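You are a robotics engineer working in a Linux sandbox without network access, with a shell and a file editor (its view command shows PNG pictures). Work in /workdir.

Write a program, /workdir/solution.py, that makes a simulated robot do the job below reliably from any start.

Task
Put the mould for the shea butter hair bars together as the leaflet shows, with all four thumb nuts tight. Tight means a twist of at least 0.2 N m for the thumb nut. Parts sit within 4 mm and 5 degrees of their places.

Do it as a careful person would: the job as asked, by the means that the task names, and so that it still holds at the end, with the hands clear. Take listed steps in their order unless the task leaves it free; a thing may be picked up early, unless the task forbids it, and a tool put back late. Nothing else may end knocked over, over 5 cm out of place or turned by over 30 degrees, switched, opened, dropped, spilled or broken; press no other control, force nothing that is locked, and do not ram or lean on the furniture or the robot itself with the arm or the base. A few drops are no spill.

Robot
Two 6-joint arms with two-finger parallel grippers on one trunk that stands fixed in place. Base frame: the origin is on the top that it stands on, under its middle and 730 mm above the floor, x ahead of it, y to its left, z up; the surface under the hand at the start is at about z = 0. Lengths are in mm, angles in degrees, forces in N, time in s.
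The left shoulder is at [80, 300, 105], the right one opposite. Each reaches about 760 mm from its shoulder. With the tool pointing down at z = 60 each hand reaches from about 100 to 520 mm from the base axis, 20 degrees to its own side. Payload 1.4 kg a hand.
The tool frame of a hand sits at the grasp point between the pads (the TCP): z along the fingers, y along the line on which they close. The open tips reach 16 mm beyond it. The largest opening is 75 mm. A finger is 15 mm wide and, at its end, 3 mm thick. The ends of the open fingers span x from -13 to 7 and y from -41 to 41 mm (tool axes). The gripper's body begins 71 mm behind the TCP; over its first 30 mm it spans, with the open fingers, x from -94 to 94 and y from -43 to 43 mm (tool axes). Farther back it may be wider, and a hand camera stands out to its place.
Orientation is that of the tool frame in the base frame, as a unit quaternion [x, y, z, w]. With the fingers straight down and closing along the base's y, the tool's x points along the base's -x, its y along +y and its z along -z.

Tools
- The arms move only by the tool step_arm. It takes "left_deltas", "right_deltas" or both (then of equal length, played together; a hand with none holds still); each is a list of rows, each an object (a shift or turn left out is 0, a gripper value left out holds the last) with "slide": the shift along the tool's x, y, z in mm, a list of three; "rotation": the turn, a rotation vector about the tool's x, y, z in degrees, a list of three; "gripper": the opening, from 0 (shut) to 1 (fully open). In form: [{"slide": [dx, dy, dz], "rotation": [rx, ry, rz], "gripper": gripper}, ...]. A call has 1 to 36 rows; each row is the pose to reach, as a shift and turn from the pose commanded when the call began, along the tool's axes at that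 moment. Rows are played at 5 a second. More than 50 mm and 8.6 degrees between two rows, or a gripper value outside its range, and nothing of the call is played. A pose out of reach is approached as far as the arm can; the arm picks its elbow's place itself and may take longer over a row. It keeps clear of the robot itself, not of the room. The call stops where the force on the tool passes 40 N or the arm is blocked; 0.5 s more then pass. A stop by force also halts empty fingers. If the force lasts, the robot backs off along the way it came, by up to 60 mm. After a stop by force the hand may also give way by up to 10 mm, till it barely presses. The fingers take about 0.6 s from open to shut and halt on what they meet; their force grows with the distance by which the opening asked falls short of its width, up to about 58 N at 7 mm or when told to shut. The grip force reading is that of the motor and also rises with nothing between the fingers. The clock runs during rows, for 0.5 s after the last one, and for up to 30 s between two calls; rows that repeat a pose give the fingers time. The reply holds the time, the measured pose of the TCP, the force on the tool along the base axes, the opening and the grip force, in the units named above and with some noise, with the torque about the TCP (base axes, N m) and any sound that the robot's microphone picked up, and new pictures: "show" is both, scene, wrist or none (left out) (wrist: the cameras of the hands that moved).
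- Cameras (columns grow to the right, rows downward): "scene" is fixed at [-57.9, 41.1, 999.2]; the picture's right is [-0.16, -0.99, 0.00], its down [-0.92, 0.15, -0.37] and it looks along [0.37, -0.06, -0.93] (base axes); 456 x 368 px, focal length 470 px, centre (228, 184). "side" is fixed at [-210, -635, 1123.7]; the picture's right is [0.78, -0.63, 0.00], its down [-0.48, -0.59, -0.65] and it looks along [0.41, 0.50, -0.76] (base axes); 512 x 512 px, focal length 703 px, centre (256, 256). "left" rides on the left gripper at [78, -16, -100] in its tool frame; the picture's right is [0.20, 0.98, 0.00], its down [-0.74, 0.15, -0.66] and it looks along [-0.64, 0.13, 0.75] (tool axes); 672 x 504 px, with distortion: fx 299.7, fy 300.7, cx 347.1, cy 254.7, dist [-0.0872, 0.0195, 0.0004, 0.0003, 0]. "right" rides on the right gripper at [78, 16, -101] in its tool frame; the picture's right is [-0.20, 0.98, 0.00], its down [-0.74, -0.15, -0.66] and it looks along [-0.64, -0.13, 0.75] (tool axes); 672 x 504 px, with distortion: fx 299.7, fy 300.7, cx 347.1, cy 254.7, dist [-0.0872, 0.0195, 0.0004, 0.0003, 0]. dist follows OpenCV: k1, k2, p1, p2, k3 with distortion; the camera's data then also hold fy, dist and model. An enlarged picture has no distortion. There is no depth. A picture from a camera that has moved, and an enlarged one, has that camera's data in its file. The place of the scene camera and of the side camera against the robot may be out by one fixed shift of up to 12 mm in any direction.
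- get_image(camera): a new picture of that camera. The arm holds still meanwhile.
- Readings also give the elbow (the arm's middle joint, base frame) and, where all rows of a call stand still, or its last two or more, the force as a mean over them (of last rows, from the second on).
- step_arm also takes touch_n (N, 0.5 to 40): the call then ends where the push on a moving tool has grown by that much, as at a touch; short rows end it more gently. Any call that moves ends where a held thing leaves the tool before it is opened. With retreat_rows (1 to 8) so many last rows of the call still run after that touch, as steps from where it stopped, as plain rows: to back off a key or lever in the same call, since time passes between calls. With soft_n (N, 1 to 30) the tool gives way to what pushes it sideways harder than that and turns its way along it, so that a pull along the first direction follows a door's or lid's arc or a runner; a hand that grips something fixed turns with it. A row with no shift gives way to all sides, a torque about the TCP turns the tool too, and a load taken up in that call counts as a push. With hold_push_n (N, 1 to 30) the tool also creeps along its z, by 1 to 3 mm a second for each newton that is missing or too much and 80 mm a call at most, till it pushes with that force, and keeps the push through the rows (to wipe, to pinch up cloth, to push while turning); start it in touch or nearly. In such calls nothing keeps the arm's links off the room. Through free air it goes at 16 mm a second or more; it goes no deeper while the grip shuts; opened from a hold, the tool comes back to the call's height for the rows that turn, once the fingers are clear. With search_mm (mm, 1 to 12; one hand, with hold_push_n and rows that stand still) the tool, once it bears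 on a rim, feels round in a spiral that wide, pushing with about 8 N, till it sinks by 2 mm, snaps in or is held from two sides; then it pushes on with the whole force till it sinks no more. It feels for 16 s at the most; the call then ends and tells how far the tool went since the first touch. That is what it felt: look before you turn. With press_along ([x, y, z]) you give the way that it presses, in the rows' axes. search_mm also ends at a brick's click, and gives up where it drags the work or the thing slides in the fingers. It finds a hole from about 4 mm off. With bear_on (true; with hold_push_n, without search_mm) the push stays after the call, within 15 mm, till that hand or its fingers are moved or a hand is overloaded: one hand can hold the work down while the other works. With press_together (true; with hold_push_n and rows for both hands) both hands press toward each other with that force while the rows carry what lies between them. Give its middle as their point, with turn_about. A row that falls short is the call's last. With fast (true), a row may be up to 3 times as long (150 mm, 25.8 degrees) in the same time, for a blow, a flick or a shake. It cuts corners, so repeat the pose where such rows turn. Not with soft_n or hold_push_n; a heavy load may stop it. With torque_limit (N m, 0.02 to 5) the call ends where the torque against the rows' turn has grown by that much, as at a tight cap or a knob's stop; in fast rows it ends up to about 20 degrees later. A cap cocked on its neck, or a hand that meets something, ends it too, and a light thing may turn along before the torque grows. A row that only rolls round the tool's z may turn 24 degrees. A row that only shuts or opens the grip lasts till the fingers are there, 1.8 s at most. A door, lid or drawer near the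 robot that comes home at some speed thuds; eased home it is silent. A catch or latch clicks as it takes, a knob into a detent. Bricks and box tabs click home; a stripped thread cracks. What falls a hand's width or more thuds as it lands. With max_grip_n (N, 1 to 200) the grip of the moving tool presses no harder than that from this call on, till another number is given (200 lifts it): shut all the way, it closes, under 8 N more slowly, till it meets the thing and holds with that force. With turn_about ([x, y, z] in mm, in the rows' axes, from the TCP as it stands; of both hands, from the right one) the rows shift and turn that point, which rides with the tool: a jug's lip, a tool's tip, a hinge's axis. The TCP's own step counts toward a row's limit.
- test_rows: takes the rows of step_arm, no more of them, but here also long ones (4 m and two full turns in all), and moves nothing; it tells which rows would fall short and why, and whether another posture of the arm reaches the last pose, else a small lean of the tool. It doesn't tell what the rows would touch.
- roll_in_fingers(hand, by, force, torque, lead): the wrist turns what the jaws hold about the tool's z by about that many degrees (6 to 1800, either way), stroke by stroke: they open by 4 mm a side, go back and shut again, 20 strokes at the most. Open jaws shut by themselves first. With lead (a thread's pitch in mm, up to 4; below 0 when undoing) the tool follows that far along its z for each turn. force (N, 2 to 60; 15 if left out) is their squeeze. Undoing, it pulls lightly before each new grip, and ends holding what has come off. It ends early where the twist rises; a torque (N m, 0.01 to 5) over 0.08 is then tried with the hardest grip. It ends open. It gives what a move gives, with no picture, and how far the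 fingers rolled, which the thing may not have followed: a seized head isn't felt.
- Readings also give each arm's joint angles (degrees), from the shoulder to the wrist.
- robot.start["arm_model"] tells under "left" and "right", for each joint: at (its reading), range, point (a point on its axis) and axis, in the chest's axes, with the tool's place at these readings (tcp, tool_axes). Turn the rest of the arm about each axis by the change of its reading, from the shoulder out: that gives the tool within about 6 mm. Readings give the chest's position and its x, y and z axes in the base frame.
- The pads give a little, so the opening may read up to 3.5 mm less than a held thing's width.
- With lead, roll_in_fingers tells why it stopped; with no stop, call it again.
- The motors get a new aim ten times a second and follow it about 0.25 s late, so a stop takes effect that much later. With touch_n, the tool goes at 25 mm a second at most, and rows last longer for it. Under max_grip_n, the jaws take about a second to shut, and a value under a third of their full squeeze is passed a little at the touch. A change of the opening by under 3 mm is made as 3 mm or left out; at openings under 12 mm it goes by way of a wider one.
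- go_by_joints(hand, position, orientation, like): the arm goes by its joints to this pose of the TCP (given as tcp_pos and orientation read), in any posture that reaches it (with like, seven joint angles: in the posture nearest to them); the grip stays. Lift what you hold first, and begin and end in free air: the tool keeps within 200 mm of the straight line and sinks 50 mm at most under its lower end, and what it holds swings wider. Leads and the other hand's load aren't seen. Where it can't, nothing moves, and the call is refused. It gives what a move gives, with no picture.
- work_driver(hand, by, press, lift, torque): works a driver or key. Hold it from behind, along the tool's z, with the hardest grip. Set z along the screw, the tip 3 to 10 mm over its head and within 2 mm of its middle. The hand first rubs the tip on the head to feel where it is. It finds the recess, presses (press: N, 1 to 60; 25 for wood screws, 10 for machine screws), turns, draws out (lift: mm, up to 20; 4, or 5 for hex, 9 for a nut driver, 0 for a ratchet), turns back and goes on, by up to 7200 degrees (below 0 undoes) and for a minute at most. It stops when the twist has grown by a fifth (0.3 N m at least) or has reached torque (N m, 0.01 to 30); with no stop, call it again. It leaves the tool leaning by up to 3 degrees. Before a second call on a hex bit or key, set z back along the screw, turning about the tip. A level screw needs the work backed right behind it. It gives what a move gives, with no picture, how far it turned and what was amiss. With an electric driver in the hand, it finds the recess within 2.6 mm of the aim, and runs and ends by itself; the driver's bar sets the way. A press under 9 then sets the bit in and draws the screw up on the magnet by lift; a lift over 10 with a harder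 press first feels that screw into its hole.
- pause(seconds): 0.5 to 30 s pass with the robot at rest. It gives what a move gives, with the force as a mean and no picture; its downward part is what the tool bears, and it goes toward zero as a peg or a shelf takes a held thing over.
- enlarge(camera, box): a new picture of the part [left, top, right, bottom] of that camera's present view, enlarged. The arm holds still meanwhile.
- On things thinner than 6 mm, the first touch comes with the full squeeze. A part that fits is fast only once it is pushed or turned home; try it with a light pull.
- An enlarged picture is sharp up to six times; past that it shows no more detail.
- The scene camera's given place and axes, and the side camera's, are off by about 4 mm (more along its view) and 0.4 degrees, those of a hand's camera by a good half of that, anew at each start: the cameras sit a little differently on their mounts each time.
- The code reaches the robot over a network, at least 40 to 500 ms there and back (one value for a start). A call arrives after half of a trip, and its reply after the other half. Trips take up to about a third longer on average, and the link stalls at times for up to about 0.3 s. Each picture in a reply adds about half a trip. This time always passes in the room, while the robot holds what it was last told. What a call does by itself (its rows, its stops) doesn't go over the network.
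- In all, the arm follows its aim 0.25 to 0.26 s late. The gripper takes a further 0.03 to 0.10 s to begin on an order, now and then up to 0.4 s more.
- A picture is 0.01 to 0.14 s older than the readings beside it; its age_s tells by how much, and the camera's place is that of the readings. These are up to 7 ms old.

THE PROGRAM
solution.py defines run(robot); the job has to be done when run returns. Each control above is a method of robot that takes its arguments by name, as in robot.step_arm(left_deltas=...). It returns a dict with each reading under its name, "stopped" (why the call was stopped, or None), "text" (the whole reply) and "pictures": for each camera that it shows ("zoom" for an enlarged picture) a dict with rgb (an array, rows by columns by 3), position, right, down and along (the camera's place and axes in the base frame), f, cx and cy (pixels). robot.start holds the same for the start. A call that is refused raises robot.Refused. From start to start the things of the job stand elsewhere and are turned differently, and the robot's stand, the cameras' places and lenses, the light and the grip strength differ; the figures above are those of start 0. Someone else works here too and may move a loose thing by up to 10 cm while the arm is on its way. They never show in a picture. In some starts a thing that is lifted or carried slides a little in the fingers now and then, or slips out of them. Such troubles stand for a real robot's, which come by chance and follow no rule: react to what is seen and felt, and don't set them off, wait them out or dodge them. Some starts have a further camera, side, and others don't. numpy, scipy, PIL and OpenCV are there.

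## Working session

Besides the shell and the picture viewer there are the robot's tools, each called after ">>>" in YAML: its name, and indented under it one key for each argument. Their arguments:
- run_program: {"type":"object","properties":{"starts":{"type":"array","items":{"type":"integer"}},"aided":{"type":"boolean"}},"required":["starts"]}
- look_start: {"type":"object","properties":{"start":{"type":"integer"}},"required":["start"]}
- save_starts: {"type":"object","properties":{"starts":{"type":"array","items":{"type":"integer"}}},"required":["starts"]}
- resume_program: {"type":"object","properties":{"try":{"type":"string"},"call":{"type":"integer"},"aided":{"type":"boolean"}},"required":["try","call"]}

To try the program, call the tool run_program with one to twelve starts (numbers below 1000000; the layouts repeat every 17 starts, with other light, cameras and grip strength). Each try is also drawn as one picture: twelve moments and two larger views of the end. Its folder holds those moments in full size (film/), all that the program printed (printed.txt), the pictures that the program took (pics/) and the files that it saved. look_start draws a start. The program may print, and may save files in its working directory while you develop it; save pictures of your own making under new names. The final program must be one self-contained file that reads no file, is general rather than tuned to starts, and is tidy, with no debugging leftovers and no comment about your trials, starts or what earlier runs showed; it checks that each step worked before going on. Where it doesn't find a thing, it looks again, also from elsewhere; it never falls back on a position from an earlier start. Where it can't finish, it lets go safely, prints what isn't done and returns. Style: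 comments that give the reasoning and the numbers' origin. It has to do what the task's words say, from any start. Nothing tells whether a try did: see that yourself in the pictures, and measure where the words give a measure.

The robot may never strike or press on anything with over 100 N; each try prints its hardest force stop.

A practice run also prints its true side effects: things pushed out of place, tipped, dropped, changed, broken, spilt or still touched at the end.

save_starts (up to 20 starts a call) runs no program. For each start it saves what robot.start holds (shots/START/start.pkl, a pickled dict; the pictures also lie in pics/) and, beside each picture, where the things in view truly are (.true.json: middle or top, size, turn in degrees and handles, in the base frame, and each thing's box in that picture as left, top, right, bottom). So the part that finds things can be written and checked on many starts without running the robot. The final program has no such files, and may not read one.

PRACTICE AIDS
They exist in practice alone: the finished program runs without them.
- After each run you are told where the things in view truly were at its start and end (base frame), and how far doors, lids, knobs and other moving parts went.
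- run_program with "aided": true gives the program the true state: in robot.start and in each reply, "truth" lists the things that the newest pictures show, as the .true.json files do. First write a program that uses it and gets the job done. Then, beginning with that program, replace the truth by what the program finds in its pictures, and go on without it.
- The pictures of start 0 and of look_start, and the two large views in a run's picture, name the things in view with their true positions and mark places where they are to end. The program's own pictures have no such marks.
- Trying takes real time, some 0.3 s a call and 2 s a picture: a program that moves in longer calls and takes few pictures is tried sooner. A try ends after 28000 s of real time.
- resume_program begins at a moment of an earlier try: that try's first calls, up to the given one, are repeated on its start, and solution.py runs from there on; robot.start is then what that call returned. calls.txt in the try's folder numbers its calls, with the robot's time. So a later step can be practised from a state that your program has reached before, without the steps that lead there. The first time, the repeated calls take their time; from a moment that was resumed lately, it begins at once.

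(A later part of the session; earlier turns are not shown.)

```bash
cd /workdir; sed -n 341,700p src/i_job.py
```

```text
        arm.go([arm.q + HOVER * self.shoulder(arm, arm.q, nut.pose())[0]], 5, free=False)
        self.check(arm, nut)
        height = self.height_of(nut)
        TRACE("say", f"pulled {(inverse(self.base.pose() @ self.on_stud) @ nut.pose())[:3, 3]}")  # DBG
        if height < STUD_TOP + 0.5:
            arm.held, self.turning = None, (arm, nut)
            nut.put(self.base, shifted(self.on_stud, (height - self.on_stud[2, 3]) * UP), [0.2, 0.2, 1, 0.3, 0.3, 0])
        self.on_stud = None
        return arm.held is None

    def wind_back(self, arm, nut):
        """Opens the fingers and takes them back round a nut, 3 mm higher so that the tips clear the clamp bar.
        Returns how many degrees the next stroke has."""
        arm.grip(NUT_OPENING, relax=True)
        arm.regain()
        _, q, here = self.arc(arm, nut, nut.local, NUT_GRASP)
        back = q[here::-1] + 3 * self.shoulder(arm, arm.q, nut.pose())[0]
        arm.follow([back[0], *back[3:-5:8], *back[-5::2], q[0], q[0]], fast=True)
        self.base.shove(1, 0.5)
        nut.loosen([0, 0, 0.5, 0, 0, 0])
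        if not self.check(arm, nut):
            raise Trouble("the nut does not show on its stud")
        TRACE("say", f"wound back arc {2 * len(q)} nut {nut.local[2, 3] - RIM - BAR[2]:.1f} hand {(inverse(arm.tool.pose()) @ nut.pose())[:3, 3]} base {self.base.middle()} {yaw_of(self.base.pose()):.1f}")  # DBG
        return 2 * len(q)

    def spin(self, arm, nut):
        """One quick stroke. The call ends at 0.22 N m, though up to 20 degrees late; a grip of 40 N slips at
        about 0.55 N m and so spares the thread. Returns whether the nut resisted."""
        arm.grip(0, 40)
        _, q, here = self.arc(arm, nut, shifted(nut.local, -0.5 * UP), NUT_GRASP)
        path = np.array([*q[here + 1:here + 4:2], *q[here + 7:-5:6], *q[-5::2]])
        aims = arm.aims_for(path, np.sign(np.diff(path, axis=0, prepend=q[here:here + 1])))
        try:
            for half in np.array_split(aims, 2):    # a row's turn has to be under half a turn to tell its sense
                arm.play(half, fast=True, torque_limit=0.22)
                TRACE("say", f"spin lag {arm.aim - arm.reading} M {arm.reply[arm.name + '_moment']} width {arm.opening}")  # DBG
        except Stopped:
            if arm.opening < NUT[0] - 6:
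                raise
            return True
        return arm.reply[arm.name + "_moment"][2] > 0.25

    def tighten(self, arm, nut):
        """Twists with the hardest grip, 2 degrees at a time, and returns whether the nut has taken its torque."""
        arm.grip(0)
        _, q, here = self.arc(arm, nut, nut.local, NUT_GRASP)
        path, twists = q[here:here + 21] - q[here] + arm.q, []
        for before, goal in zip(path, path[1:]):
            senses = np.sign(goal - before) * (np.abs(goal - before) > 0.1)
            arm.play([arm.aims_for(goal, senses)] * 3)
            twists.append(arm.reply[arm.name + "_moment"][2])
            TRACE("say", f"twist {twists[-1]} lag {arm.aim - arm.reading} F {arm.reply[arm.name + '_contact_force']} M {arm.reply[arm.name + '_moment']} width {arm.opening} {arm.reply[arm.name + '_finger_force']}")  # DBG
            if twists[-1] > 0.55 or np.sum(np.array(twists) > 0.38) >= 5:
                return True
        return False

    def screw(self, arm, nut, firm):
        """Runs a nut that the fingers are at down its stud, stroke by stroke, and tightens it."""
        turn = 0
        while turn < 4300:    # twice the six turns that take a nut from the stud's tip to its seat
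            turn += self.wind_back(arm, nut)
            if not firm:
                firm = self.spin(arm, nut)
            elif self.tighten(arm, nut):
                break
            else:
                firm = False
        else:
            raise Trouble("the nut does not get tight")
        arm.grip(NUT_OPENING, relax=True)
        arm.go(Room(arm).column(arm.tool.pose(), arm.opening)[:2], 10, free=False)
        self.base.shove(1, 0.5)
        nut.loosen([0, 0, 0.5, 0, 0, 0])
        seen = self.check(arm, nut)
        TRACE("say", f"nut done {nut.local[2, 3] - RIM - BAR[2]:.1f}")  # DBG
        if not seen or nut.local[2, 3] > RIM + BAR[2] + 2:
            raise Trouble("the nut is stiff, but not down on the clamp bar")
        self.turning = None

    def go_on_screwing(self, arm, nut):
        """Comes back from above to a nut that is on its thread."""
        def above():
            return shifted(self.base.pose() @ self.arc(arm, nut, nut.local, NUT_GRASP)[0][0] @ NUT_GRASP, 20 * UP)

        self.withdraw(self.other(arm), self.other(arm).post)
        self.travel(arm, Room(arm).column(above(), NUT_OPENING)[-1], NUT_OPENING)
        self.base.shove(3, 2)
        nut.loosen([0, 0, 2, 0, 0, 0])
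        seen = self.check(arm, nut)
        self.descend(arm, above(), NUT_OPENING)
        if not (self.check(arm, nut) or seen):
            self.turning = None
            self.lose(nut)
            raise Trouble("the nut is not on its stud")
        self.screw(arm, nut, firm=True)

    def fetch_overturned(self, part):
        """Picks up a part that is not upright, if possible with the hand that need not put it in its place."""
        onward = [min(self.put_costs(arm, part.kind, place).min() for place in self.free_places(part.kind)) for arm in self.arms]
        costs = np.array([self.take_costs(arm, part) + min(cost, 15) for arm, cost in zip(self.arms, onward[::-1])])
        for a, g in cheapest(costs, 40):
            arm, grasps = self.arms[a], grasps_for(part)
            if (room_for_two(inverse(grasps.poses[g]), grasps.width, GRASPS[part.kind]).max() > HAND_GAP
                    and self.within_reach(arm, part, g, 4)):
                TRACE("say", f"fetch {part.kind} {arm.name} cost {costs[a, g]:.1f} grasp {grasps.poses[g][:3, 3]} {grasps.poses[g][:3, 2]}")  # DBG
                self.withdraw(self.other(arm), self.other(arm).post)
                with self.shunning(part, arm, grasps, g):
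                    return self.pick(arm, part, g)
        raise Trouble(f"no hand can take the {NAMES[part.kind]} as it lies")

    def meeting(self, giver, taker, costs):
        """A pose in the air for the giver's part, and the taker's grasp there, given the costs of its grasps."""
        part, random = giver.held, self.world.random
        grasps, back = GRASPS[part.kind].poses, pose((0, 0, -STAND_OFF))
        rooms = Room(giver, [taker]), Room(taker, [giver, part])

        def weigh(poses, g):
            tools = poses @ inverse(part.local), poses @ grasps[g]
            q = [arm.posture(np.array([T, T @ back])) for arm, T in zip((giver, taker), tools)]
            fit = np.flatnonzero(np.minimum(giver.leeway(q[0]), taker.leeway(q[1])).min(0) > 8)[:400]
            sums, balls = costs[g[fit]], []
            for room, postures in zip(rooms, q):
                postures = postures[:, fit]
                things, own, height = np.min(room.clearance(postures, 60), 1)
                sums = (sums + 20 * (ramp(things, 50, 10) + ramp(own, 30, 0) + ramp(height, CARRY_HEIGHT + 10, 60))
                        + (((postures[0] - room.arm.aside(-40)) / (60, 60, 60, 90, 50, 120)) ** 2).sum(1))
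                balls.append(room.arm.balls(postures[0], 60))
            for (some, radii), (others, _) in (balls, balls[::-1]):    # each arm against the other's links
                apart = np.linalg.norm(some[:, :, None] - others[:, None, -LINK_BALLS:], axis=-1).min(2) - radii - 48
                sums = sums + 20 * ramp(apart.min(1), 50, 0)
            order = np.argsort(sums)[:20]
            return poses[fit[order]], g[fit[order]], sums[order]

        poses = giver.tool_at(giver.within_range(random.normal(giver.aside(-40), (20, 20, 20, 50, 40, 80), (20000, 6)))) @ part.local
        poses[:, :3, 3] = random.normal((320, 0, 240), (60, 80, 50), (len(poses), 3))
        poses, g, sums = weigh(poses, random.choice(cheapest(costs, 60)[:, 0], len(poses)))
        TRACE("say", f"meeting first {sums}")  # DBG
        for spread in (20, 20, 12, 6) * (len(poses) > 0):
            shakes = [pose(*random.normal(0, (1.5 * spread, spread / 1.5), (3, 2)).T) for _ in range(20 * len(poses))]
            poses, g, sums = weigh(np.vstack([poses, np.repeat(poses, 20, 0) @ shakes]), np.r_[g, np.repeat(g, 20)])
        if not len(poses) or sums[0] - costs[g[0]] > 20:
            raise Trouble("the hands have no room to meet")
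        TRACE("say", f"meeting cost {sums[0]:.1f} of which grasp {costs[g[0]]:.1f} at {poses[0][:3, 3]} up {poses[0][:3, 2].round(2).tolist()} grasp {grasps[g[0]][:3, 3]} {grasps[g[0]][:3, 2]}")  # DBG
        return poses[0], g[0]

    def back_off(self, arm, opening):
        arm.regain()
        arm.grip(opening)
        arm.straight(arm.tool.pose() @ pose((0, 0, -STAND_OFF)), free=False)

    def hand_over(self, giver):
        """Turns a part the right way up by passing it to the other hand, which takes it by its top."""
        part, taker = giver.held, self.other(giver)
        grasps, places = GRASPS[part.kind], self.free_places(part.kind)
        self.withdraw(taker, taker.post)
        self.rise(giver)
        self.look(giver)
        put, gaps = np.array([self.put_costs(taker, part.kind, P) for P in places]), room_for_two(part.local, giver.opening, grasps)
        costs = put.min(0).clip(0, 12) + grasps.costs + self.shunned.get((part, taker, grasps), 0) + 8 * ramp(gaps, 20, 0) ** 2
        if gaps.max() < HAND_GAP - 3:
            raise Trouble(f"the other hand has no room on the {NAMES[part.kind]}")
        T, g = self.meeting(giver, taker, np.where(gaps >= min(HAND_GAP, gaps.max()), costs, np.inf))
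        self.travel(giver, giver.posture(T @ inverse(part.local)))
        self.look(giver)
        opening = grasps.width + SPARE
        self.travel(taker, taker.posture(part.pose() @ grasps.poses[g] @ pose((0, 0, -STAND_OFF))), opening)
        giver.tool.loosen([4, 4, 4, 1, 1, 1])    # no picture has yet shown the arms' errors in postures like these
        with self.shunning(part, taker, grasps, g):
            try:
                self.reach_across(taker, part, grasps.poses[g])
                self.seize(taker, part, grasps, g)
            except Trouble:
                self.back_off(taker, opening)
                raise
        giver.held = None
        self.errand = places[np.argmin(put[:, g])] if np.isfinite(put[:, g]).any() else None
        self.back_off(giver, giver.opening + SPARE)

    def reach_across(self, arm, part, grasp):
        """Brings the fingers along their length to a part in the other hand, looking again at each stage."""
        for back in (STAND_OFF, 65, 35, 0):
            for _ in range(4):
                part.loosen([0.5] * 6)
                measure(self.world, view := arm.view(), [part])
                TRACE("view", self, view, "own")  # DBG
                if not part.agrees() and (part.in_view() or back < STAND_OFF):
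                    raise Trouble(f"the {NAMES[part.kind]} does not show in the other hand")
                goal = part.pose() @ grasp @ pose((0, 0, -back))
                distance, angle = gap(goal, arm.tool.pose())
                TRACE("say", f"reach across {back} off {(inverse(goal) @ arm.tool.pose())[:3, 3]} {angle:.1f} match {part.match:.2f}")  # DBG
                if distance < 2 + back / 15 and angle < 3:
                    break
                arm.straight(goal, 8)

    def recover(self):
        """After a trouble: sees what the hands still hold, and lifts them clear."""
        for arm in self.arms:
            arm.regain()
            if arm.held and self.on_stud is not None and arm.opening > arm.least:
                self.stays(arm)
            part = arm.held
            if self.turning and self.turning[0] is arm:
                arm.grip(NUT_OPENING, relax=True)
            elif part:
                self.on_stud = None
                self.look(arm)
                if arm.opening < arm.least or not (part.agrees() or self.slid_far(arm)):
                    print(f"the {NAMES[part.kind]} has left the {arm.name} hand")
                    TRACE("say", f"DROPPED {part.kind} at {part.middle()}")  # DBG
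                    arm.held = None
                    self.lose(part)
                    arm.grip(min(FULLY_OPEN, arm.opening + SPARE))
                else:
                    self.draw_out(arm, 0)
            self.rise(arm)

    def slid_far(self, arm):
        """Looks for a part that is still between the fingers, but has turned in them or slid along them."""
        part, view = arm.held, arm.view()
        saved, best, best_state, start = self.world.save(), 0, None, part.local
        for turn, slide in itertools.product(range(-60, 61, 15), (0, 8)):
            part.put(arm.tool, pose((0, 0, 8 + slide), (0, turn, 0)) @ shifted(start, -8 * UP))
            part.loosen([6, 0.3, 6, 0.3, 6, 0.3], parents_axes=True)
            measure(self.world, view, [part])
            if part.agrees() and part.evidence > best:
                best, best_state = part.evidence, self.world.save()
            self.world.restore(saved)
        self.world.restore(best_state or saved)
        return best_state is not None

    @contextlib.contextmanager
    def shunning(self, part, arm, grasps, g):
        """If what is done with a grasp fails, makes that grasp and those much like it dearer."""
        try:
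            yield
        except Trouble:
            alike = np.linalg.norm(turn_of(inverse(grasps.poses[g]) @ grasps.poses), axis=1) < 15
            self.shunned[part, arm, grasps] = self.shunned.get((part, arm, grasps), 0) + 3 * alike + 3 * (np.arange(len(alike)) == g)
            raise

    def lay_aside(self, arm):
        """Stands what a hand holds on a bare spot of the table."""
        part = arm.held
        put = np.min([[self.put_costs(each, part.kind, P) for each in self.arms] for P in self.free_places(part.kind)], 0)
        spots, onward = self.spots(part, put)
        costs = onward.clip(0, 99) + Room(arm, loaded=False).costs(arm.opening, spots @ inverse(part.local), 20)
        if not np.isfinite(costs).any():
            raise Trouble(f"there is no room for the {NAMES[part.kind]} on the table")
        self.set_down(arm, spots[np.argmin(costs)])

    def take_stock(self, part):
        """Counts a part that has been found again as in its place if it is there, or as on its stud."""
        local, kind = inverse(self.base.pose()) @ part.pose(), part.kind
        for place in self.free_places(kind):
            off = local[:3, 3] - place[:3, 3]
            if kind == "nut" and np.linalg.norm(off[:2]) < 3 and off[2] > -3 and local[2, 2] > 0.98:
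                self.turning = min(self.arms, key=lambda arm: self.put_costs(arm, kind, place).min()), part
                return part.put(self.base, shifted(place, off[2] * UP), [0.2, 0.2, 2, 0.3, 0.3, 0])
            for P in turned(kind, place):
                if np.all(np.less(gap(P, local), (3.5, 4))):
                    return part.put(self.base, P, [0.7, 0.6, 0.1, 0.3, 0.05, 0.4])

    def step(self, kind):
        """Moves one part on: to its place, to the other hand, or to a spot from where it can be taken better."""
        if self.turning:
            return self.go_on_screwing(*self.turning)
        for arm in self.arms:
            if arm.held and arm.held.local[2, 2] > -0.4:    # the fingers do not come from its top
                return self.hand_over(arm)
            if arm.held:    # after a trouble or a hand-over: once as it is, then with a fresh grasp
                place, self.errand = self.errand, None
                self.withdraw(self.other(arm), self.other(arm).post)
                return self.lay_aside(arm) if place is None else self.insert(arm, place)
        for part in list(self.lost):
            self.hunt(part)
            del self.lost[part], self.empty[:]
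            return self.take_stock(part)
        if self.missing():
            self.survey()
        self.choose_posts()
        parts = [part for part in self.parts if part.kind == kind and part.parent is not self.base]
        upright = [part for part in parts if grasps_for(part).upright]
        if not upright:    # one that has fallen over comes last, when its fellows are out of the fingers' way
            return self.fetch_overturned(parts[0])
        part, arm, grasp, place, spot = self.plan(upright)
        self.errand, watcher = place if spot is None else None, self.other(arm)
        self.withdraw(watcher, watcher.post)
        self.sight(watcher, self.base)
        with self.shunning(part, arm, GRASPS[kind], grasp):
            self.pick(arm, part, grasp)
            return self.insert(arm, place) if spot is None else self.set_down(arm, spot)

    def undone(self, kind):
        return len(self.free_places(kind)) + (kind == "nut" and self.turning is not None)

    def assemble(self):
        for kind, places in STEPS.items():
            steps, troubled = 2 * len(places) + 14, False    # two grasps for each part, and some more for troubles
            while self.undone(kind):
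                TRACE("checkpoint", self, kind)  # DBG
                if not steps:
                    raise Hopeless(f"too many troubles with the {NAMES[kind]}")
                steps -= 1
                try:
                    if troubled:
                        self.recover()
                    troubled = False
                    self.step(kind)
                except Trouble as trouble:
                    print(f"{trouble}; trying again")
                    TRACE("say", f"TROUBLE {trouble}")  # DBG
                    troubled = True

    def finish(self):
        """Puts down what a hand still holds, takes both hands away from the work, and tells how the job stands."""
        for arm in self.arms:
            try:
                self.recover()
                if arm.held:
                    self.lay_aside(arm)
                self.withdraw(arm, arm.post)
            except Trouble as trouble:
                print(trouble)
                if arm.held:
                    arm.grip(FULLY_OPEN / 2)
                    arm.held = None
        left = [f"{self.undone(kind)} x {NAMES[kind]}" for kind in STEPS if self.undone(kind)]
        print("not done: " + ", ".join(left) if left else "the mould is together and its four nuts are tight")
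```

```bash
cd /workdir; cat t24.py; cat r_inj.py; cat dev_head.py; cat replay.py; ls runs/019_start7 | head -50; cat r_full.py
```

```text
import sys,glob
exec(open('solution.py').read())
from mont import mont
for r in (1,2):
    gs=ALL_GRASPS['nut'][r]; g=np.argmin(gs.costs); gaps=room_for_two(inverse(gs.poses[g]),gs.width,GRASPS['nut']); print(r,np.sort(gaps)[::-1][:8])
ims=[]; NAME={'wall':'long mould wall','end':'mould end wall','long':'long divider','cross':'cross divider','bar':'clamp bar','nut':'thumb nut'}
for f in sorted(sum([glob.glob(p) for p in sys.argv[1:]],[])):
    j,arm,part,point,pic,truth=undump(f); j.lost={part:part.pose()}; j.empty=[]
    for t in j.world.things: t.evidence=0
    view=View(pic,arm.camera); t0=time.time(); LOG.clear()
    measure(j.world,view,[t for t in j.world.present() if t.kind!='leaflet'])
    j.find_lost(view,part,point[:2]-170,point[:2]+170)
    tr=[np.array(t['centre']) for t in truth if t['name']==NAME[part.kind]] if truth else []
    s=f[5:]
    if part.known:
        m=part.middle(); d=min([m-t for t in tr],key=np.linalg.norm) if tr else None
        ch=sorted([(l[-1],l[2][:3,2].round(1).tolist(),l[4]) for l in LOG if l[0]=='choice' and l[6]>0.42 and l[5]>=12],key=lambda x:-x[0])
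        judge(j.world,view,[part]); mk=view.marks; im=view.rgb.copy()
        print(s,'off',d,'z %.1f'%m[2],'up',part.pose()[:3,2].round(2).tolist(),'match %.2f'%part.match,'ev',[round(float(c[0]),1) for c in ch[:5]],'%.1fs'%(time.time()-t0))
        for u,fo in zip(mk.pixels[mk.on_edge],mk.found[mk.on_edge]): cv2.circle(im,(int(u[0]*16),int(u[1]*16)),12,(0,255,0) if fo>.5 else (255,0,0),-1,cv2.LINE_AA,4)
        c=view.project(apply(inverse(arm.camera.pose()),m))
    else:
        print(s,'NOT FOUND',[t-point for t in tr if np.linalg.norm(t-point)<200],'%.1fs'%(time.time()-t0)); im=view.rgb.copy(); c=view.project(apply(inverse(arm.camera.pose()),point))
    c=np.clip(c,(130,130),(672-130,504-130)).astype(int); im=im[c[1]-130:c[1]+130,c[0]-130:c[0]+130].copy(); cv2.putText(im,s[4:-4].replace('snap',''),(2,12),0,0.45,(255,255,255)); ims.append(im)
mont(ims,'v/m.png',7,1.0)
def topple(j,arm,away):
    part=arm.held; j.rise(arm)
    if away:
        spots,onward=j.spots(part,np.zeros((2,len(GRASPS[part.kind].poses))))
        costs=Room(arm,loaded=False).costs(arm.opening,spots@inverse(part.local),20)+onward.clip(0,20)
        j.bring(arm,[spots[np.argmin(costs)]],20)
    T=part.pose(); room=Room(arm); best=None
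    for ang in ((100,-100,85,-85,70,-70,55,-55) if part.kind=='nut' else (65,-65,50,-50,35,-35)):
        for dz in (0,25,50):
            for yaw in ((0,90) if part.kind=='nut' else (0,)):
                P=shifted(T,dz*UP)@pose(part.shape.middle)@pose(turn=(ang*(yaw==0),ang*(yaw!=0),0))@pose(-part.shape.middle); q=arm.posture(P@inverse(part.local))
                if best is None and arm.leeway(q)>3 and min(room.clearance(q,40)[0],room.clearance(q,40)[1],room.clearance(q,40)[2]-40)>15: best=q
    if best is not None: arm.go([best])
    TRACE('say','INJECT drop',part.kind,part.middle(),best is not None)
    arm.grip(70); arm.grip(0)
class Test(Job):
    def insert(s,arm,place):
        if s.dropping:
            s.dropping=False; topple(s,arm,s.away); raise Trouble('injected')
        TRACE('say','RECOVERED, in hand',arm.held.kind,'errand',place is not None)
        if arm.held.kind=='wall': Job.insert(s,arm,place)
        else: s.done=True; Job.lay_aside(s,arm)
        s.done=True
    def set_down(s,arm,spot):
        if s.dropping:
            s.dropping=False; topple(s,arm,s.away); raise Trouble('injected')
        Job.set_down(s,arm,spot); s.done=True
def run(robot):
    def body(robot):
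        j=Test(robot); j.park(); j.survey()
        k=int(abs(robot.start['left_tcp_pos'][0]*10+robot.start['right_tcp_pos'][1]*10))
        seq=[['wall','cross','nut'],['end','bar','nut'],['long','wall','cross'],['nut','end','long']][k%4]
        allparts=j.parts; res=[]
        for n,kind in enumerate(seq):
            if DEV['t']>520: break
            j.parts=allparts; j.choose_posts()
            part=j.plan([p for p in j.parts if p.kind==kind and p.parent is not j.base])[0]
            j.parts=[p for p in allparts if p.kind!=kind or p is part or p.parent is j.base]
            j.dropping=True; j.away=(k//4+n)%3>0; j.done=False; troubled=False; tr=[]
            for step in range(8):
                if DEV['t']>700: break
                TRACE('checkpoint',j,kind)
                try:
                    if troubled: j.recover()
                    troubled=False
                    j.step(kind)
                except Trouble as e: TRACE('say','TROUBLE',e); troubled=True; tr.append(str(e))
                except Hopeless as e: TRACE('say','HOPELESS',e); tr.append('HOPELESS '+str(e)); break
                if j.done: break
            print(kind,'away' if j.away else 'here','done' if j.done else 'NOT DONE',step+1,'t%.0f'%DEV['t'],tr[1:])
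            j.recover()
            for a in j.arms:
                if a.held: a.grip(75); p=a.held; a.held=None; j.lose(p)
            for p in j.lost: allparts=[x for x in allparts if x is not p]
            j.lost={}; j.empty=[]
    dev_run(robot,body)
import gc, pickle, os, time, sys, traceback, io
LOG=[]; DEV={'calls':0,'t':0,'f':None,'on':False,'replies':[],'t0':time.time(),'limit':6300}
np.set_printoptions(precision=1,suppress=True,linewidth=200)
class Rec:
    def __init__(s,robot): s.robot=robot; s.start=robot.start; s.Refused=robot.Refused
    def __getattr__(s,name):
        f=getattr(s.robot,name)
        def call(**k):
            if time.time()-DEV['t0']>DEV['limit']: print('WALL LIMIT'); raise SystemExit
            r=f(**k); DEV['calls']+=1; DEV['t']=r.get('time_s',DEV['t'])
            if name in('get_image','enlarge'):
                for p in r['pictures'].values(): p['ordinal']=sum(x[0] in('get_image','enlarge') for x in DEV['replies'])
            DEV['replies'].append((name,k,{a:b for a,b in r.items() if a!='pictures'}))
            if r.get('stopped') or 'sound' in r['text'] or 'heard' in r['text'] or name not in('step_arm','get_image','enlarge','go_by_joints'): TRACE('say',name+' -> '+' | '.join(l for l in r['text'].split('\n') if not l.startswith(('left_','right_','chest','time_s'))))
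            return r
        return call
class Pk(pickle.Pickler):
    def persistent_id(s,o):
        if isinstance(o,Rec): return ('robot',)
        if isinstance(o,Shape): return ('shape',[k for k,v in SHAPES.items() if v is o][0])
        if isinstance(o,type) and globals().get(o.__name__) is o and o.__module__==Rec.__module__: return ('class',o.__name__)
def dump(o,name):
    with open(name,'wb') as f: Pk(f).dump(o)
def undump(name,robot=None):
    class U(pickle.Unpickler):
        def persistent_load(s,p): return robot if p[0]=='robot' else SHAPES[p[1]] if p[0]=='shape' else globals()[p[1]]
    return U(open(name,'rb')).load()
def TRACE(tag,*a):
    if not DEV['on']:
        LOG.append((tag,)+a); return
    if DEV['f'] is None: DEV['f']=open('log.txt','w')
    if tag=='say': print('%4d %6.1f'%(DEV['calls'],DEV['t']),*a,file=DEV['f'],flush=True)
    elif tag=='view':
        gc.collect(); b,v,name=a; im=v.rgb.copy(); m=getattr(v,'marks',None)
        if name in('find','refind'):
            th=b.world.present(); keep=[(t.count,t.match,t.fill) for t in th]; judge(b.world,v,th); m=v.marks
            for t,k in zip(th,keep): t.count,t.match,t.fill=k
        if name in('watch','own'): DEV.setdefault('keep',[]).append((DEV['calls'],name,v.ordinal,v.focal,v.centre,v.dist,v.camera.pose(),[(t.kind,t.pose(),t.match) for t in v.all],[(a.name,a.q.copy(),a.tool.local.copy(),a.opening) for a in b.arms],~b.world.arms[0].hides(v.camera,m.where) if 0 else None))
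        if m is not None:
            for u,f in zip(m.pixels[m.on_edge],m.found[m.on_edge]): cv2.circle(im,(int(u[0]*16),int(u[1]*16)),12,(0,255,0) if f>.5 else (255,0,0),-1,cv2.LINE_AA,4)
        cv2.imwrite('o%04d%s.jpg'%(DEV['calls'],name[0] if name in('watch','again','refind') else ''),im[...,::-1],[cv2.IMWRITE_JPEG_QUALITY,88])
        TRACE('say','  view',name,' '.join('%s%d/%d/%d'%(t.kind[:2],t.count,100*t.match,100*t.fill) for t in b.world.present() if t.count and (t in m.things or t in getattr(v,'all',()))))
    elif tag=='checkpoint':
        ov=a[0].overview; 
        if ov is not None: ov.kept={}; ov.marks=None; sm=ov.smooth; ov.smooth=None
        for arm in a[0].arms: arm.first_view.smooth=None; arm.first_view.rgb=None
        if ov is not None: ov.smooth=sm
    elif tag in('move','follow'):
        s=a[0]; LOG.append((tag,s.name,DEV['calls'],s.reading.copy(),s.aim.copy(),s.q.copy(),s.reply[s.name+'_contact_force'],s.reply[s.name+'_moment'])+a[1:])
def restore_job(name,robot=None):
    j=undump(name,robot)
    if j.overview is not None: j.overview.smooth=cv2.GaussianBlur(j.overview.rgb.astype(np.float32),(0,0),0.7)
    return j
def save(): pickle.dump((LOG,DEV['replies'],DEV.get('keep')),open('log.pkl','wb'))
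def dev_run(robot,body):
    DEV['on']=True; pickle.dump({k:v for k,v in robot.start.items() if k!='pictures'},open('start.pkl','wb'))
    try: body(Rec(robot))
    except SystemExit: print('exit')
    except Exception: print(traceback.format_exc()[-600:]); TRACE('say',traceback.format_exc())
    finally: save(); print('calls',DEV['calls'],'time',DEV['t'],'cpu %.0f'%time.process_time())
# offline replay of a recorded try with the current solution.py: python3 replay.py RUNDIR [last call]
from devlib import *
import os,re
from PIL import Image
class Diverged(BaseException): pass
class Fake:
    class Refused(Exception): pass
    def __init__(s,d,last=10**9):
        s.d=os.path.abspath(d); s.last=last; s.i=0
        s.replies=pickle.load(open(d+'/log.pkl','rb'))[1]
        n=int(d.rstrip('/').split('start')[1].split('_')[0]); 
        s.start=pickle.load(open(f'/workdir/shots/{n}/start.pkl','rb')) if os.path.exists(f'/workdir/shots/{n}/start.pkl') else None
        if os.path.exists(d+'/start.pkl'): s.start=pickle.load(open(d+'/start.pkl','rb')); s.start['pictures']={os.path.basename(f)[4:-5]:s.pic(f) for f in glob.glob(s.d+'/pics/000_*.json') if 'true' not in f}
        s.pics=sorted([f for f in glob.glob(s.d+'/pics/*.json') if not os.path.basename(f).startswith('000') and 'true' not in f],key=lambda f:int(os.path.basename(f).split('_')[0]))
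    def pic(s,f):
        p=json.load(open(f)); p['rgb']=np.array(Image.open(f[:-5]+'.png').convert('RGB')); return p
    def __getattr__(s,name):
        def call(**k):
            if s.i>=min(len(s.replies),s.last) or s.replies[s.i][0]!=name: raise Diverged(s.i,name)
            r=dict(s.replies[s.i][2])
            if name in('get_image','enlarge'):
                f=s.pics[sum(x[0] in('get_image','enlarge') for x in s.replies[:s.i])]; r['pictures']={os.path.basename(f).split('_')[1][:-5]:s.pic(f)}
            s.i+=1; return r
        return call
if __name__=='__main__':
    F=Fake(sys.argv[1],int(sys.argv[2]) if len(sys.argv)>2 else 10**9)
    exec(open('solution.py').read())
    os.makedirs('/tmp/rp',exist_ok=True); os.system('rm -f /tmp/rp/*'); os.chdir('/tmp/rp')
    DEV['keep']=[]
    try: run(F)
    except Diverged as e: print('diverged',e)
calls.txt
ck0010.pkl
ck0024.pkl
ck0034.pkl
ck0043.pkl
ck0063.pkl
ck0073.pkl
ck0087.pkl
ck0101.pkl
ck0142.pkl
ck0156.pkl
ck0166.pkl
film
film.png
log.pkl
log.txt
o0010.jpg
o0012.jpg
o0014.jpg
o0016.jpg
o0018.jpg
o0025.jpg
o0030.jpg
o0031.jpg
o0033.jpg
o0034.jpg
o0036.jpg
o0038.jpg
o0040.jpg
o0045.jpg
o0047.jpg
o0049.jpg
o0051.jpg
o0052.jpg
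o0054.jpg
o0055.jpg
o0057.jpg
o0058.jpg
o0060.jpg
o0066.jpg
o0068.jpg
o0072.jpg
o0074.jpg
o0076.jpg
o0078.jpg
o0080.jpg
o0088.jpg
o0091.jpg
o0092.jpg
o0094.jpg
def run(robot):
    def body(robot):
        j=Job(robot)
        try:
            j.park(); j.assemble()
        except (Hopeless,Trouble) as e: print(e); TRACE('say','HOPELESS',e)
        j.finish()
    dev_run(robot,body)
```

```bash
cd /workdir; cat src/g_plan.py
```

```text
# ----------------------------------------------------------------------------------------------
# Planning: how a hand can take a part, and by which way it goes.
# ----------------------------------------------------------------------------------------------
CARRY_HEIGHT = 108.0    # 20 mm above a nut that stands on its stud
CARRY_MARGIN = 18.0     # the arm cuts corners by about that much
# Where the fingertips go on a part: along it, and above its underside. On a cross divider they stay on the tab,
# above the long divider, or beside the tab, in the cell between that divider and the wall.
FINGER_PLACES = {"wall": [(x, 25) for x in (0, 20, -20, 45, -45)], "end": [(x, 29) for x in (0, 16, -16)],
                 "long": [(x, 28) for x in (20, -20)], "cross": [(0, 47), (24, 32), (-24, 32)],
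                 "bar": [(x, 3) for x in (0, 18, -18, 36, -36)], "nut": [(0, 3), (0, 9.5)]}
# A part that lies on its side is taken across its height, clear of its grooves, slots and tab.
LYING_PLACES = {"wall": [(x, 5) for x in (20, -20, 62, -62)], "end": [(x, 1.5) for x in (26, -26)],
                "long": [(x, 1.5) for x in (20, -20, 62, -62)], "cross": [(x, 1.5) for x in (33, -33)],
                "bar": [(x, 10) for x in (18, -18, 36, -36)], "nut": [(0, 8)]}
HUB_UP_PLACES = [(0, 4.5)]    # two hands have room on a nut only if each takes no more than half of its disc
PAD_X = -2.0    # the middle of a finger's width, 7 mm up from its tip


class Grasps:
    """The tool's poses in the frame of a part that has rolled by so much about its length: from above and across
    it, either way round, upright or leaning along it."""

    def __init__(self, kind, roll):
        shape, rest, rows = SHAPES[kind], at_rest(kind, roll), []
        bulk = np.vstack([FINGER_BALLS[:2], BODY_BALLS, CAMERA_BALL])
        lying, high = roll % 180 != 0, np.abs(rest[2, :3]) @ shape.size
        self.upright, self.flat = roll == 0, high < 10    # the fingertips have to touch down beside a flat part
        self.up, self.width = rest[2, :3], 2 * np.abs(rest[1, :3]) @ shape.room[0][1]
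        places = LYING_PLACES[kind] if lying else HUB_UP_PLACES if kind == "nut" and roll else FINGER_PLACES[kind]
        for yaw, lean, (along, height) in itertools.product(range(0, 360, 20 if kind == "nut" and not lying else 180),
                                                            range(-20, 21, 10) if self.flat else range(-50, 41, 10), places):
            G = flat_pose(0, 0, 0, yaw) @ pose(turn=(0, 180 - lean, 0))
            *tips, pad = apply(G, [(x, 0, FINGER_TIP) for x in (*FINGER[0, 1:3], PAD_X)])
            G = inverse(rest) @ shifted(G, (along - pad[0], -pad[1], height - min(tip[2] for tip in tips)))
            outside = np.maximum(np.abs(apply(G, BODY_BALLS[:, :3]) - shape.middle) - shape.size / 2, 0)
            if min((np.linalg.norm(outside, axis=1) - BODY_BALLS[:, 3]).min(), (apply(rest @ G, bulk[:, :3])[:, 2] - bulk[:, 3]).min()) < 8:
                continue    # the gripper's body would meet the part or the table
            # A positive lean brings the hand's camera down, from where it judges distances less well.
            cost = (lean / (8 if self.flat else 18 if lean > 0 else 30)) ** 2 + (7 * along / shape.size[0]) ** 2
            shallow = kind == "nut" and height > 9
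            rows.append((G, cost + 3 * shallow, high - height + 8, kind != "nut" or not (lean or shallow)))
        # rise: up to where the tips are 8 mm over the part. final: a nut has to be held straight to be turned.
        self.poses, self.costs, self.rises, self.final = [np.array(column) for column in zip(*rows)]


ALL_GRASPS = {kind: [Grasps(kind, roll) for roll in (0, 90, 180, 270)] for kind in FINGER_PLACES}
GRASPS = {kind: by_roll[0] for kind, by_roll in ALL_GRASPS.items()}


def grasps_for(part):
    """The grasps on that side of a part which is up; on its top as long as it leans by less than 53 degrees."""
    return max(ALL_GRASPS[part.kind], key=lambda grasps: part.pose()[2, :3] @ grasps.up + 0.2 * grasps.upright)


STAND_OFF = 110.0    # at a hand-over, the hands come and go straight for so far
SPARE = 16.0         # and open by so much more than the part is wide
HAND_GAP = 6.0       # the least room between them


def room_for_two(held, opening, grasps):
    """For each grasp on a part that has this pose in the other hand, how near the hands come to each other
    while the one comes and shuts and the other opens and goes."""
    def swept(width):
        hands = [np.vstack([hand_balls(wide), CAMERA_BALL]) for wide in (width, width + SPARE)]
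        return np.vstack([hands[0]] + [hands[1] - (0, 0, back, 0) for back in (0, 20, 50)]).astype(np.float32)

    givers, takers = swept(opening), swept(grasps.width)
    return np.array([(cdist(apply(held @ G, takers[:, :3]), givers[:, :3]) - takers[:, 3:] - givers[:, 3]).min()
                     for G in grasps.poses])


def cheapest(costs, most):
    """The indices of the least of these costs that are finite."""
    return np.transpose(np.unravel_index(np.argsort(costs, None), costs.shape))[:min(most, np.isfinite(costs).sum())]


def hull_points(shape):
    """Points at most 20 mm apart on and in the boxes that a thing takes up."""
    return np.vstack([middle + np.array(list(itertools.product(*[np.linspace(-h, h, 2 + int(h / 10)) for h in half])))
                      for middle, half in shape.room])


class Room:
    """All that one arm has to keep clear of, as boxes. For planning, the other arm is taken to be at its post."""

    def __init__(self, arm, without=(), loaded=True, planning=False):
        self.arm, world = arm, arm.world
        boxes = [(pose((0, 0, 500)), (28, 28, 500))]    # the camera's pole
        for other in world.arms:
            boxes.append((pose((*other.kinematics.base, 0)), (36, 100, 8)))    # the plate that it stands on
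            if other is not arm and other not in without:
                q = other.post if planning else other.q
                links = other.balls(q, 0)[0][-LINK_BALLS::2]
                boxes += [(pose(centre), (48, 48, 48)) for centre in [(*other.kinematics.base, 60), *links]]
                boxes.append((other.tool_at(q) @ pose((0, 0, -70)), (105, 90, 95)))    # its hand
        boxes += [(thing.pose() @ pose(middle), half) for thing in world.present()
                  if thing not in without and thing is not arm.held for middle, half in thing.shape.room]
        backs = inverse(np.array([T for T, _ in boxes])).astype(np.float32)
        self.turns, self.shifts = backs[:, :3, :3].reshape(-1, 3).T, backs[:, :3, 3].ravel()
        self.halves = np.array([half for _, half in boxes], np.float32).ravel()
        self.load = np.zeros((0, 4))
        if arm.held and loaded:
            points = apply(arm.held.local, hull_points(arm.held.shape))
            self.load = np.c_[points, np.zeros(len(points))]

    def distances(self, points):
        """From each point to the nearest box."""
        squares = []
        for some in np.array_split(points.reshape(-1, 3).astype(np.float32), points.size // 3000 + 1):
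            outside = np.maximum(np.abs(some @ self.turns + self.shifts) - self.halves, 0) ** 2
            squares.append((outside[:, 0::3] + outside[:, 1::3] + outside[:, 2::3]).min(1))
        return np.sqrt(np.concatenate(squares)).reshape(points.shape[:-1])

    def clearance(self, q, opening):
        """For each posture, three gaps: from the arm with its load to the boxes, from the hand with its load to
        the arm's own foot, shoulder and upper arm, and down to the table."""
        centres, radii = self.arm.balls(q, opening, self.load)
        hand, points = centres[..., :-LINK_BALLS, None, :], self.arm.chain(q)[1]
        foot, shoulder, elbow = points[..., 0, :], points[..., 1, :], points[..., 2, :]
        own = np.stack([foot - 30 * UP, foot] + [shoulder + share * (elbow - shoulder) for share in (0, 0.15, 0.3)], -2)
        # The radii are those within which the robot refuses to move its hand, as test_rows tells them.
        own = np.linalg.norm(hand - own[..., None, :, :], axis=-1) - (52, 52, 53, 34, 30)
        return ((self.distances(centres) - radii).min(-1), (own.min(-1) - radii[:-LINK_BALLS]).min(-1),
                (centres[..., 2] - radii).min(-1))

    def strain(self, q, opening):
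        """What each posture costs: nothing well inside the joints' ranges and far from all things, infinity at them."""
        leeway = self.arm.leeway(q)
        costs, fit = np.full(leeway.shape, np.inf), leeway > 2
        if fit.any():
            things, own, height = self.clearance(q[fit], opening)
            sums = 6 * ramp(leeway[fit], 9, 2) ** 2 + 6 * ramp(things, 10, 0) ** 2 + 12 * ramp(own, 20, -25) ** 2
            costs[fit] = np.where((things > 0.5) & (own > -25) & (height > 0.5), sums, np.inf)
        return costs

    def costs(self, width, tools, rise):
        """What each of these tool poses on a part so wide costs, if the hand has to stay straight for rise mm above it."""
        postures = self.arm.posture(np.array([tools, shifted(tools, np.multiply.outer(rise, UP))]))
        postures[:, self.arm.leeway(postures).min(0) <= 2] = np.nan
        reach = np.linalg.norm(tools[..., :2, 3] - self.arm.kinematics.base, axis=-1)    # friction shows more far out
        return self.strain(postures, width + 6).max(0) + (reach / 400) ** 4

    def column(self, T, opening):
        """Postures above a tool pose, 15 mm apart, up to the height for carrying. They go straight up as far as may
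        be: higher up the wrist cannot keep the tool upright, and beside the shoulder the hand has to move outward."""
        arm, postures = self.arm, []
        leans, outs = np.array(list(itertools.product((0, 2, 4, 7, 11), (0, 6, 14, 24, -6, -14)))).T
        while len(postures) < 16:
            outward = unit((T[:3, 3] - (*arm.kinematics.base, 0)) * (1, 1, 0))
            options = np.array([pose(T[:3, 3] + 15 * UP + out * outward, lean * cross(outward, UP)) @ shifted(T, -T[:3, 3])
                                for lean, out in zip(leans, outs)])
            q = arm.posture(options)
            things, own, height = np.nan_to_num(self.clearance(q, opening))
            costs = (np.maximum(4 - arm.leeway(q), 0) ** 2 + np.maximum(12 - own, 0) / 4 + 2 * np.maximum(3 - things, 0)
                     + leans / 8 + np.abs(outs) / 8 * (1 if postures else 4))
            best = np.argmin(costs)
            if arm.leeway(q[best]) < 0:
                break
            T = options[best]
            postures.append(q[best])
            if height[best] > CARRY_HEIGHT:
                break
        if not postures:
            raise Trouble(f"the {arm.name} arm has no room to rise there")
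        return postures

    def way(self, goal, opening):
        """Postures that lead from where the arm is to the goal: straight by the joints, or else with the base's turn
        made first or last, or with the hand drawn in. If none of these is free, the best one is bent until it is."""
        arm, ends = self.arm, np.array([self.arm.q, goal])
        wanted = np.minimum(CARRY_MARGIN, np.min(self.clearance(ends, opening), 1) - 1)

        def lack(vias):
            path = np.array([ends[0], *vias, goal])
            samples = np.vstack([np.linspace(a, b, 2 + int(np.abs(b - a).max() / 2)) for a, b in zip(path, path[1:])])
            return (wanted - np.min(self.clearance(samples, opening), 1)).max()

        ways = [[], [np.r_[goal[0], arm.q[1:]]], [np.r_[arm.q[0], goal[1:]]]]
        for place in ((240, 190), (300, 250), (220, 270)):
            first, last = [np.r_[arm.drawn_in(q[0] * arm.kinematics.signs[0], *place)[:5], q[5]] for q in ends]
            ways += [[(first + last) / 2], [first], [last], [first, last]]
        best, least = None, np.inf
        for attempt in range(len(ways) + 200):
            if attempt < len(ways):
                vias = ways[attempt]
            else:
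                vias = np.array([best[0], best[-1]]) if len(best) else np.linspace(*ends, 4)[1:3]
                vias = arm.within_range(vias + arm.world.random.normal(size=(2, 6)) * arm.world.random.uniform(2, 14))
            lacking = lack(vias)
            if lacking < least:
                best, least = vias, lacking
            if least <= 0:
                break
        if least > 12:
            raise Trouble(f"the {arm.name} arm has no free way")
        return [*best, goal]

    def opening_for(self, width, T):
        """An opening that leaves the fingers as much room toward the part as toward its neighbours, 3 to 9 mm a side."""
        narrow = width + 6
        fingers = hand_balls(narrow)[:2 * len(FINGER_BALLS)]
        gap_then = (self.distances(apply(T, fingers[:, :3])) - fingers[:, 3]).min()
        return max(14.0, narrow + float(np.clip(gap_then - 3, 0, 12)))
```

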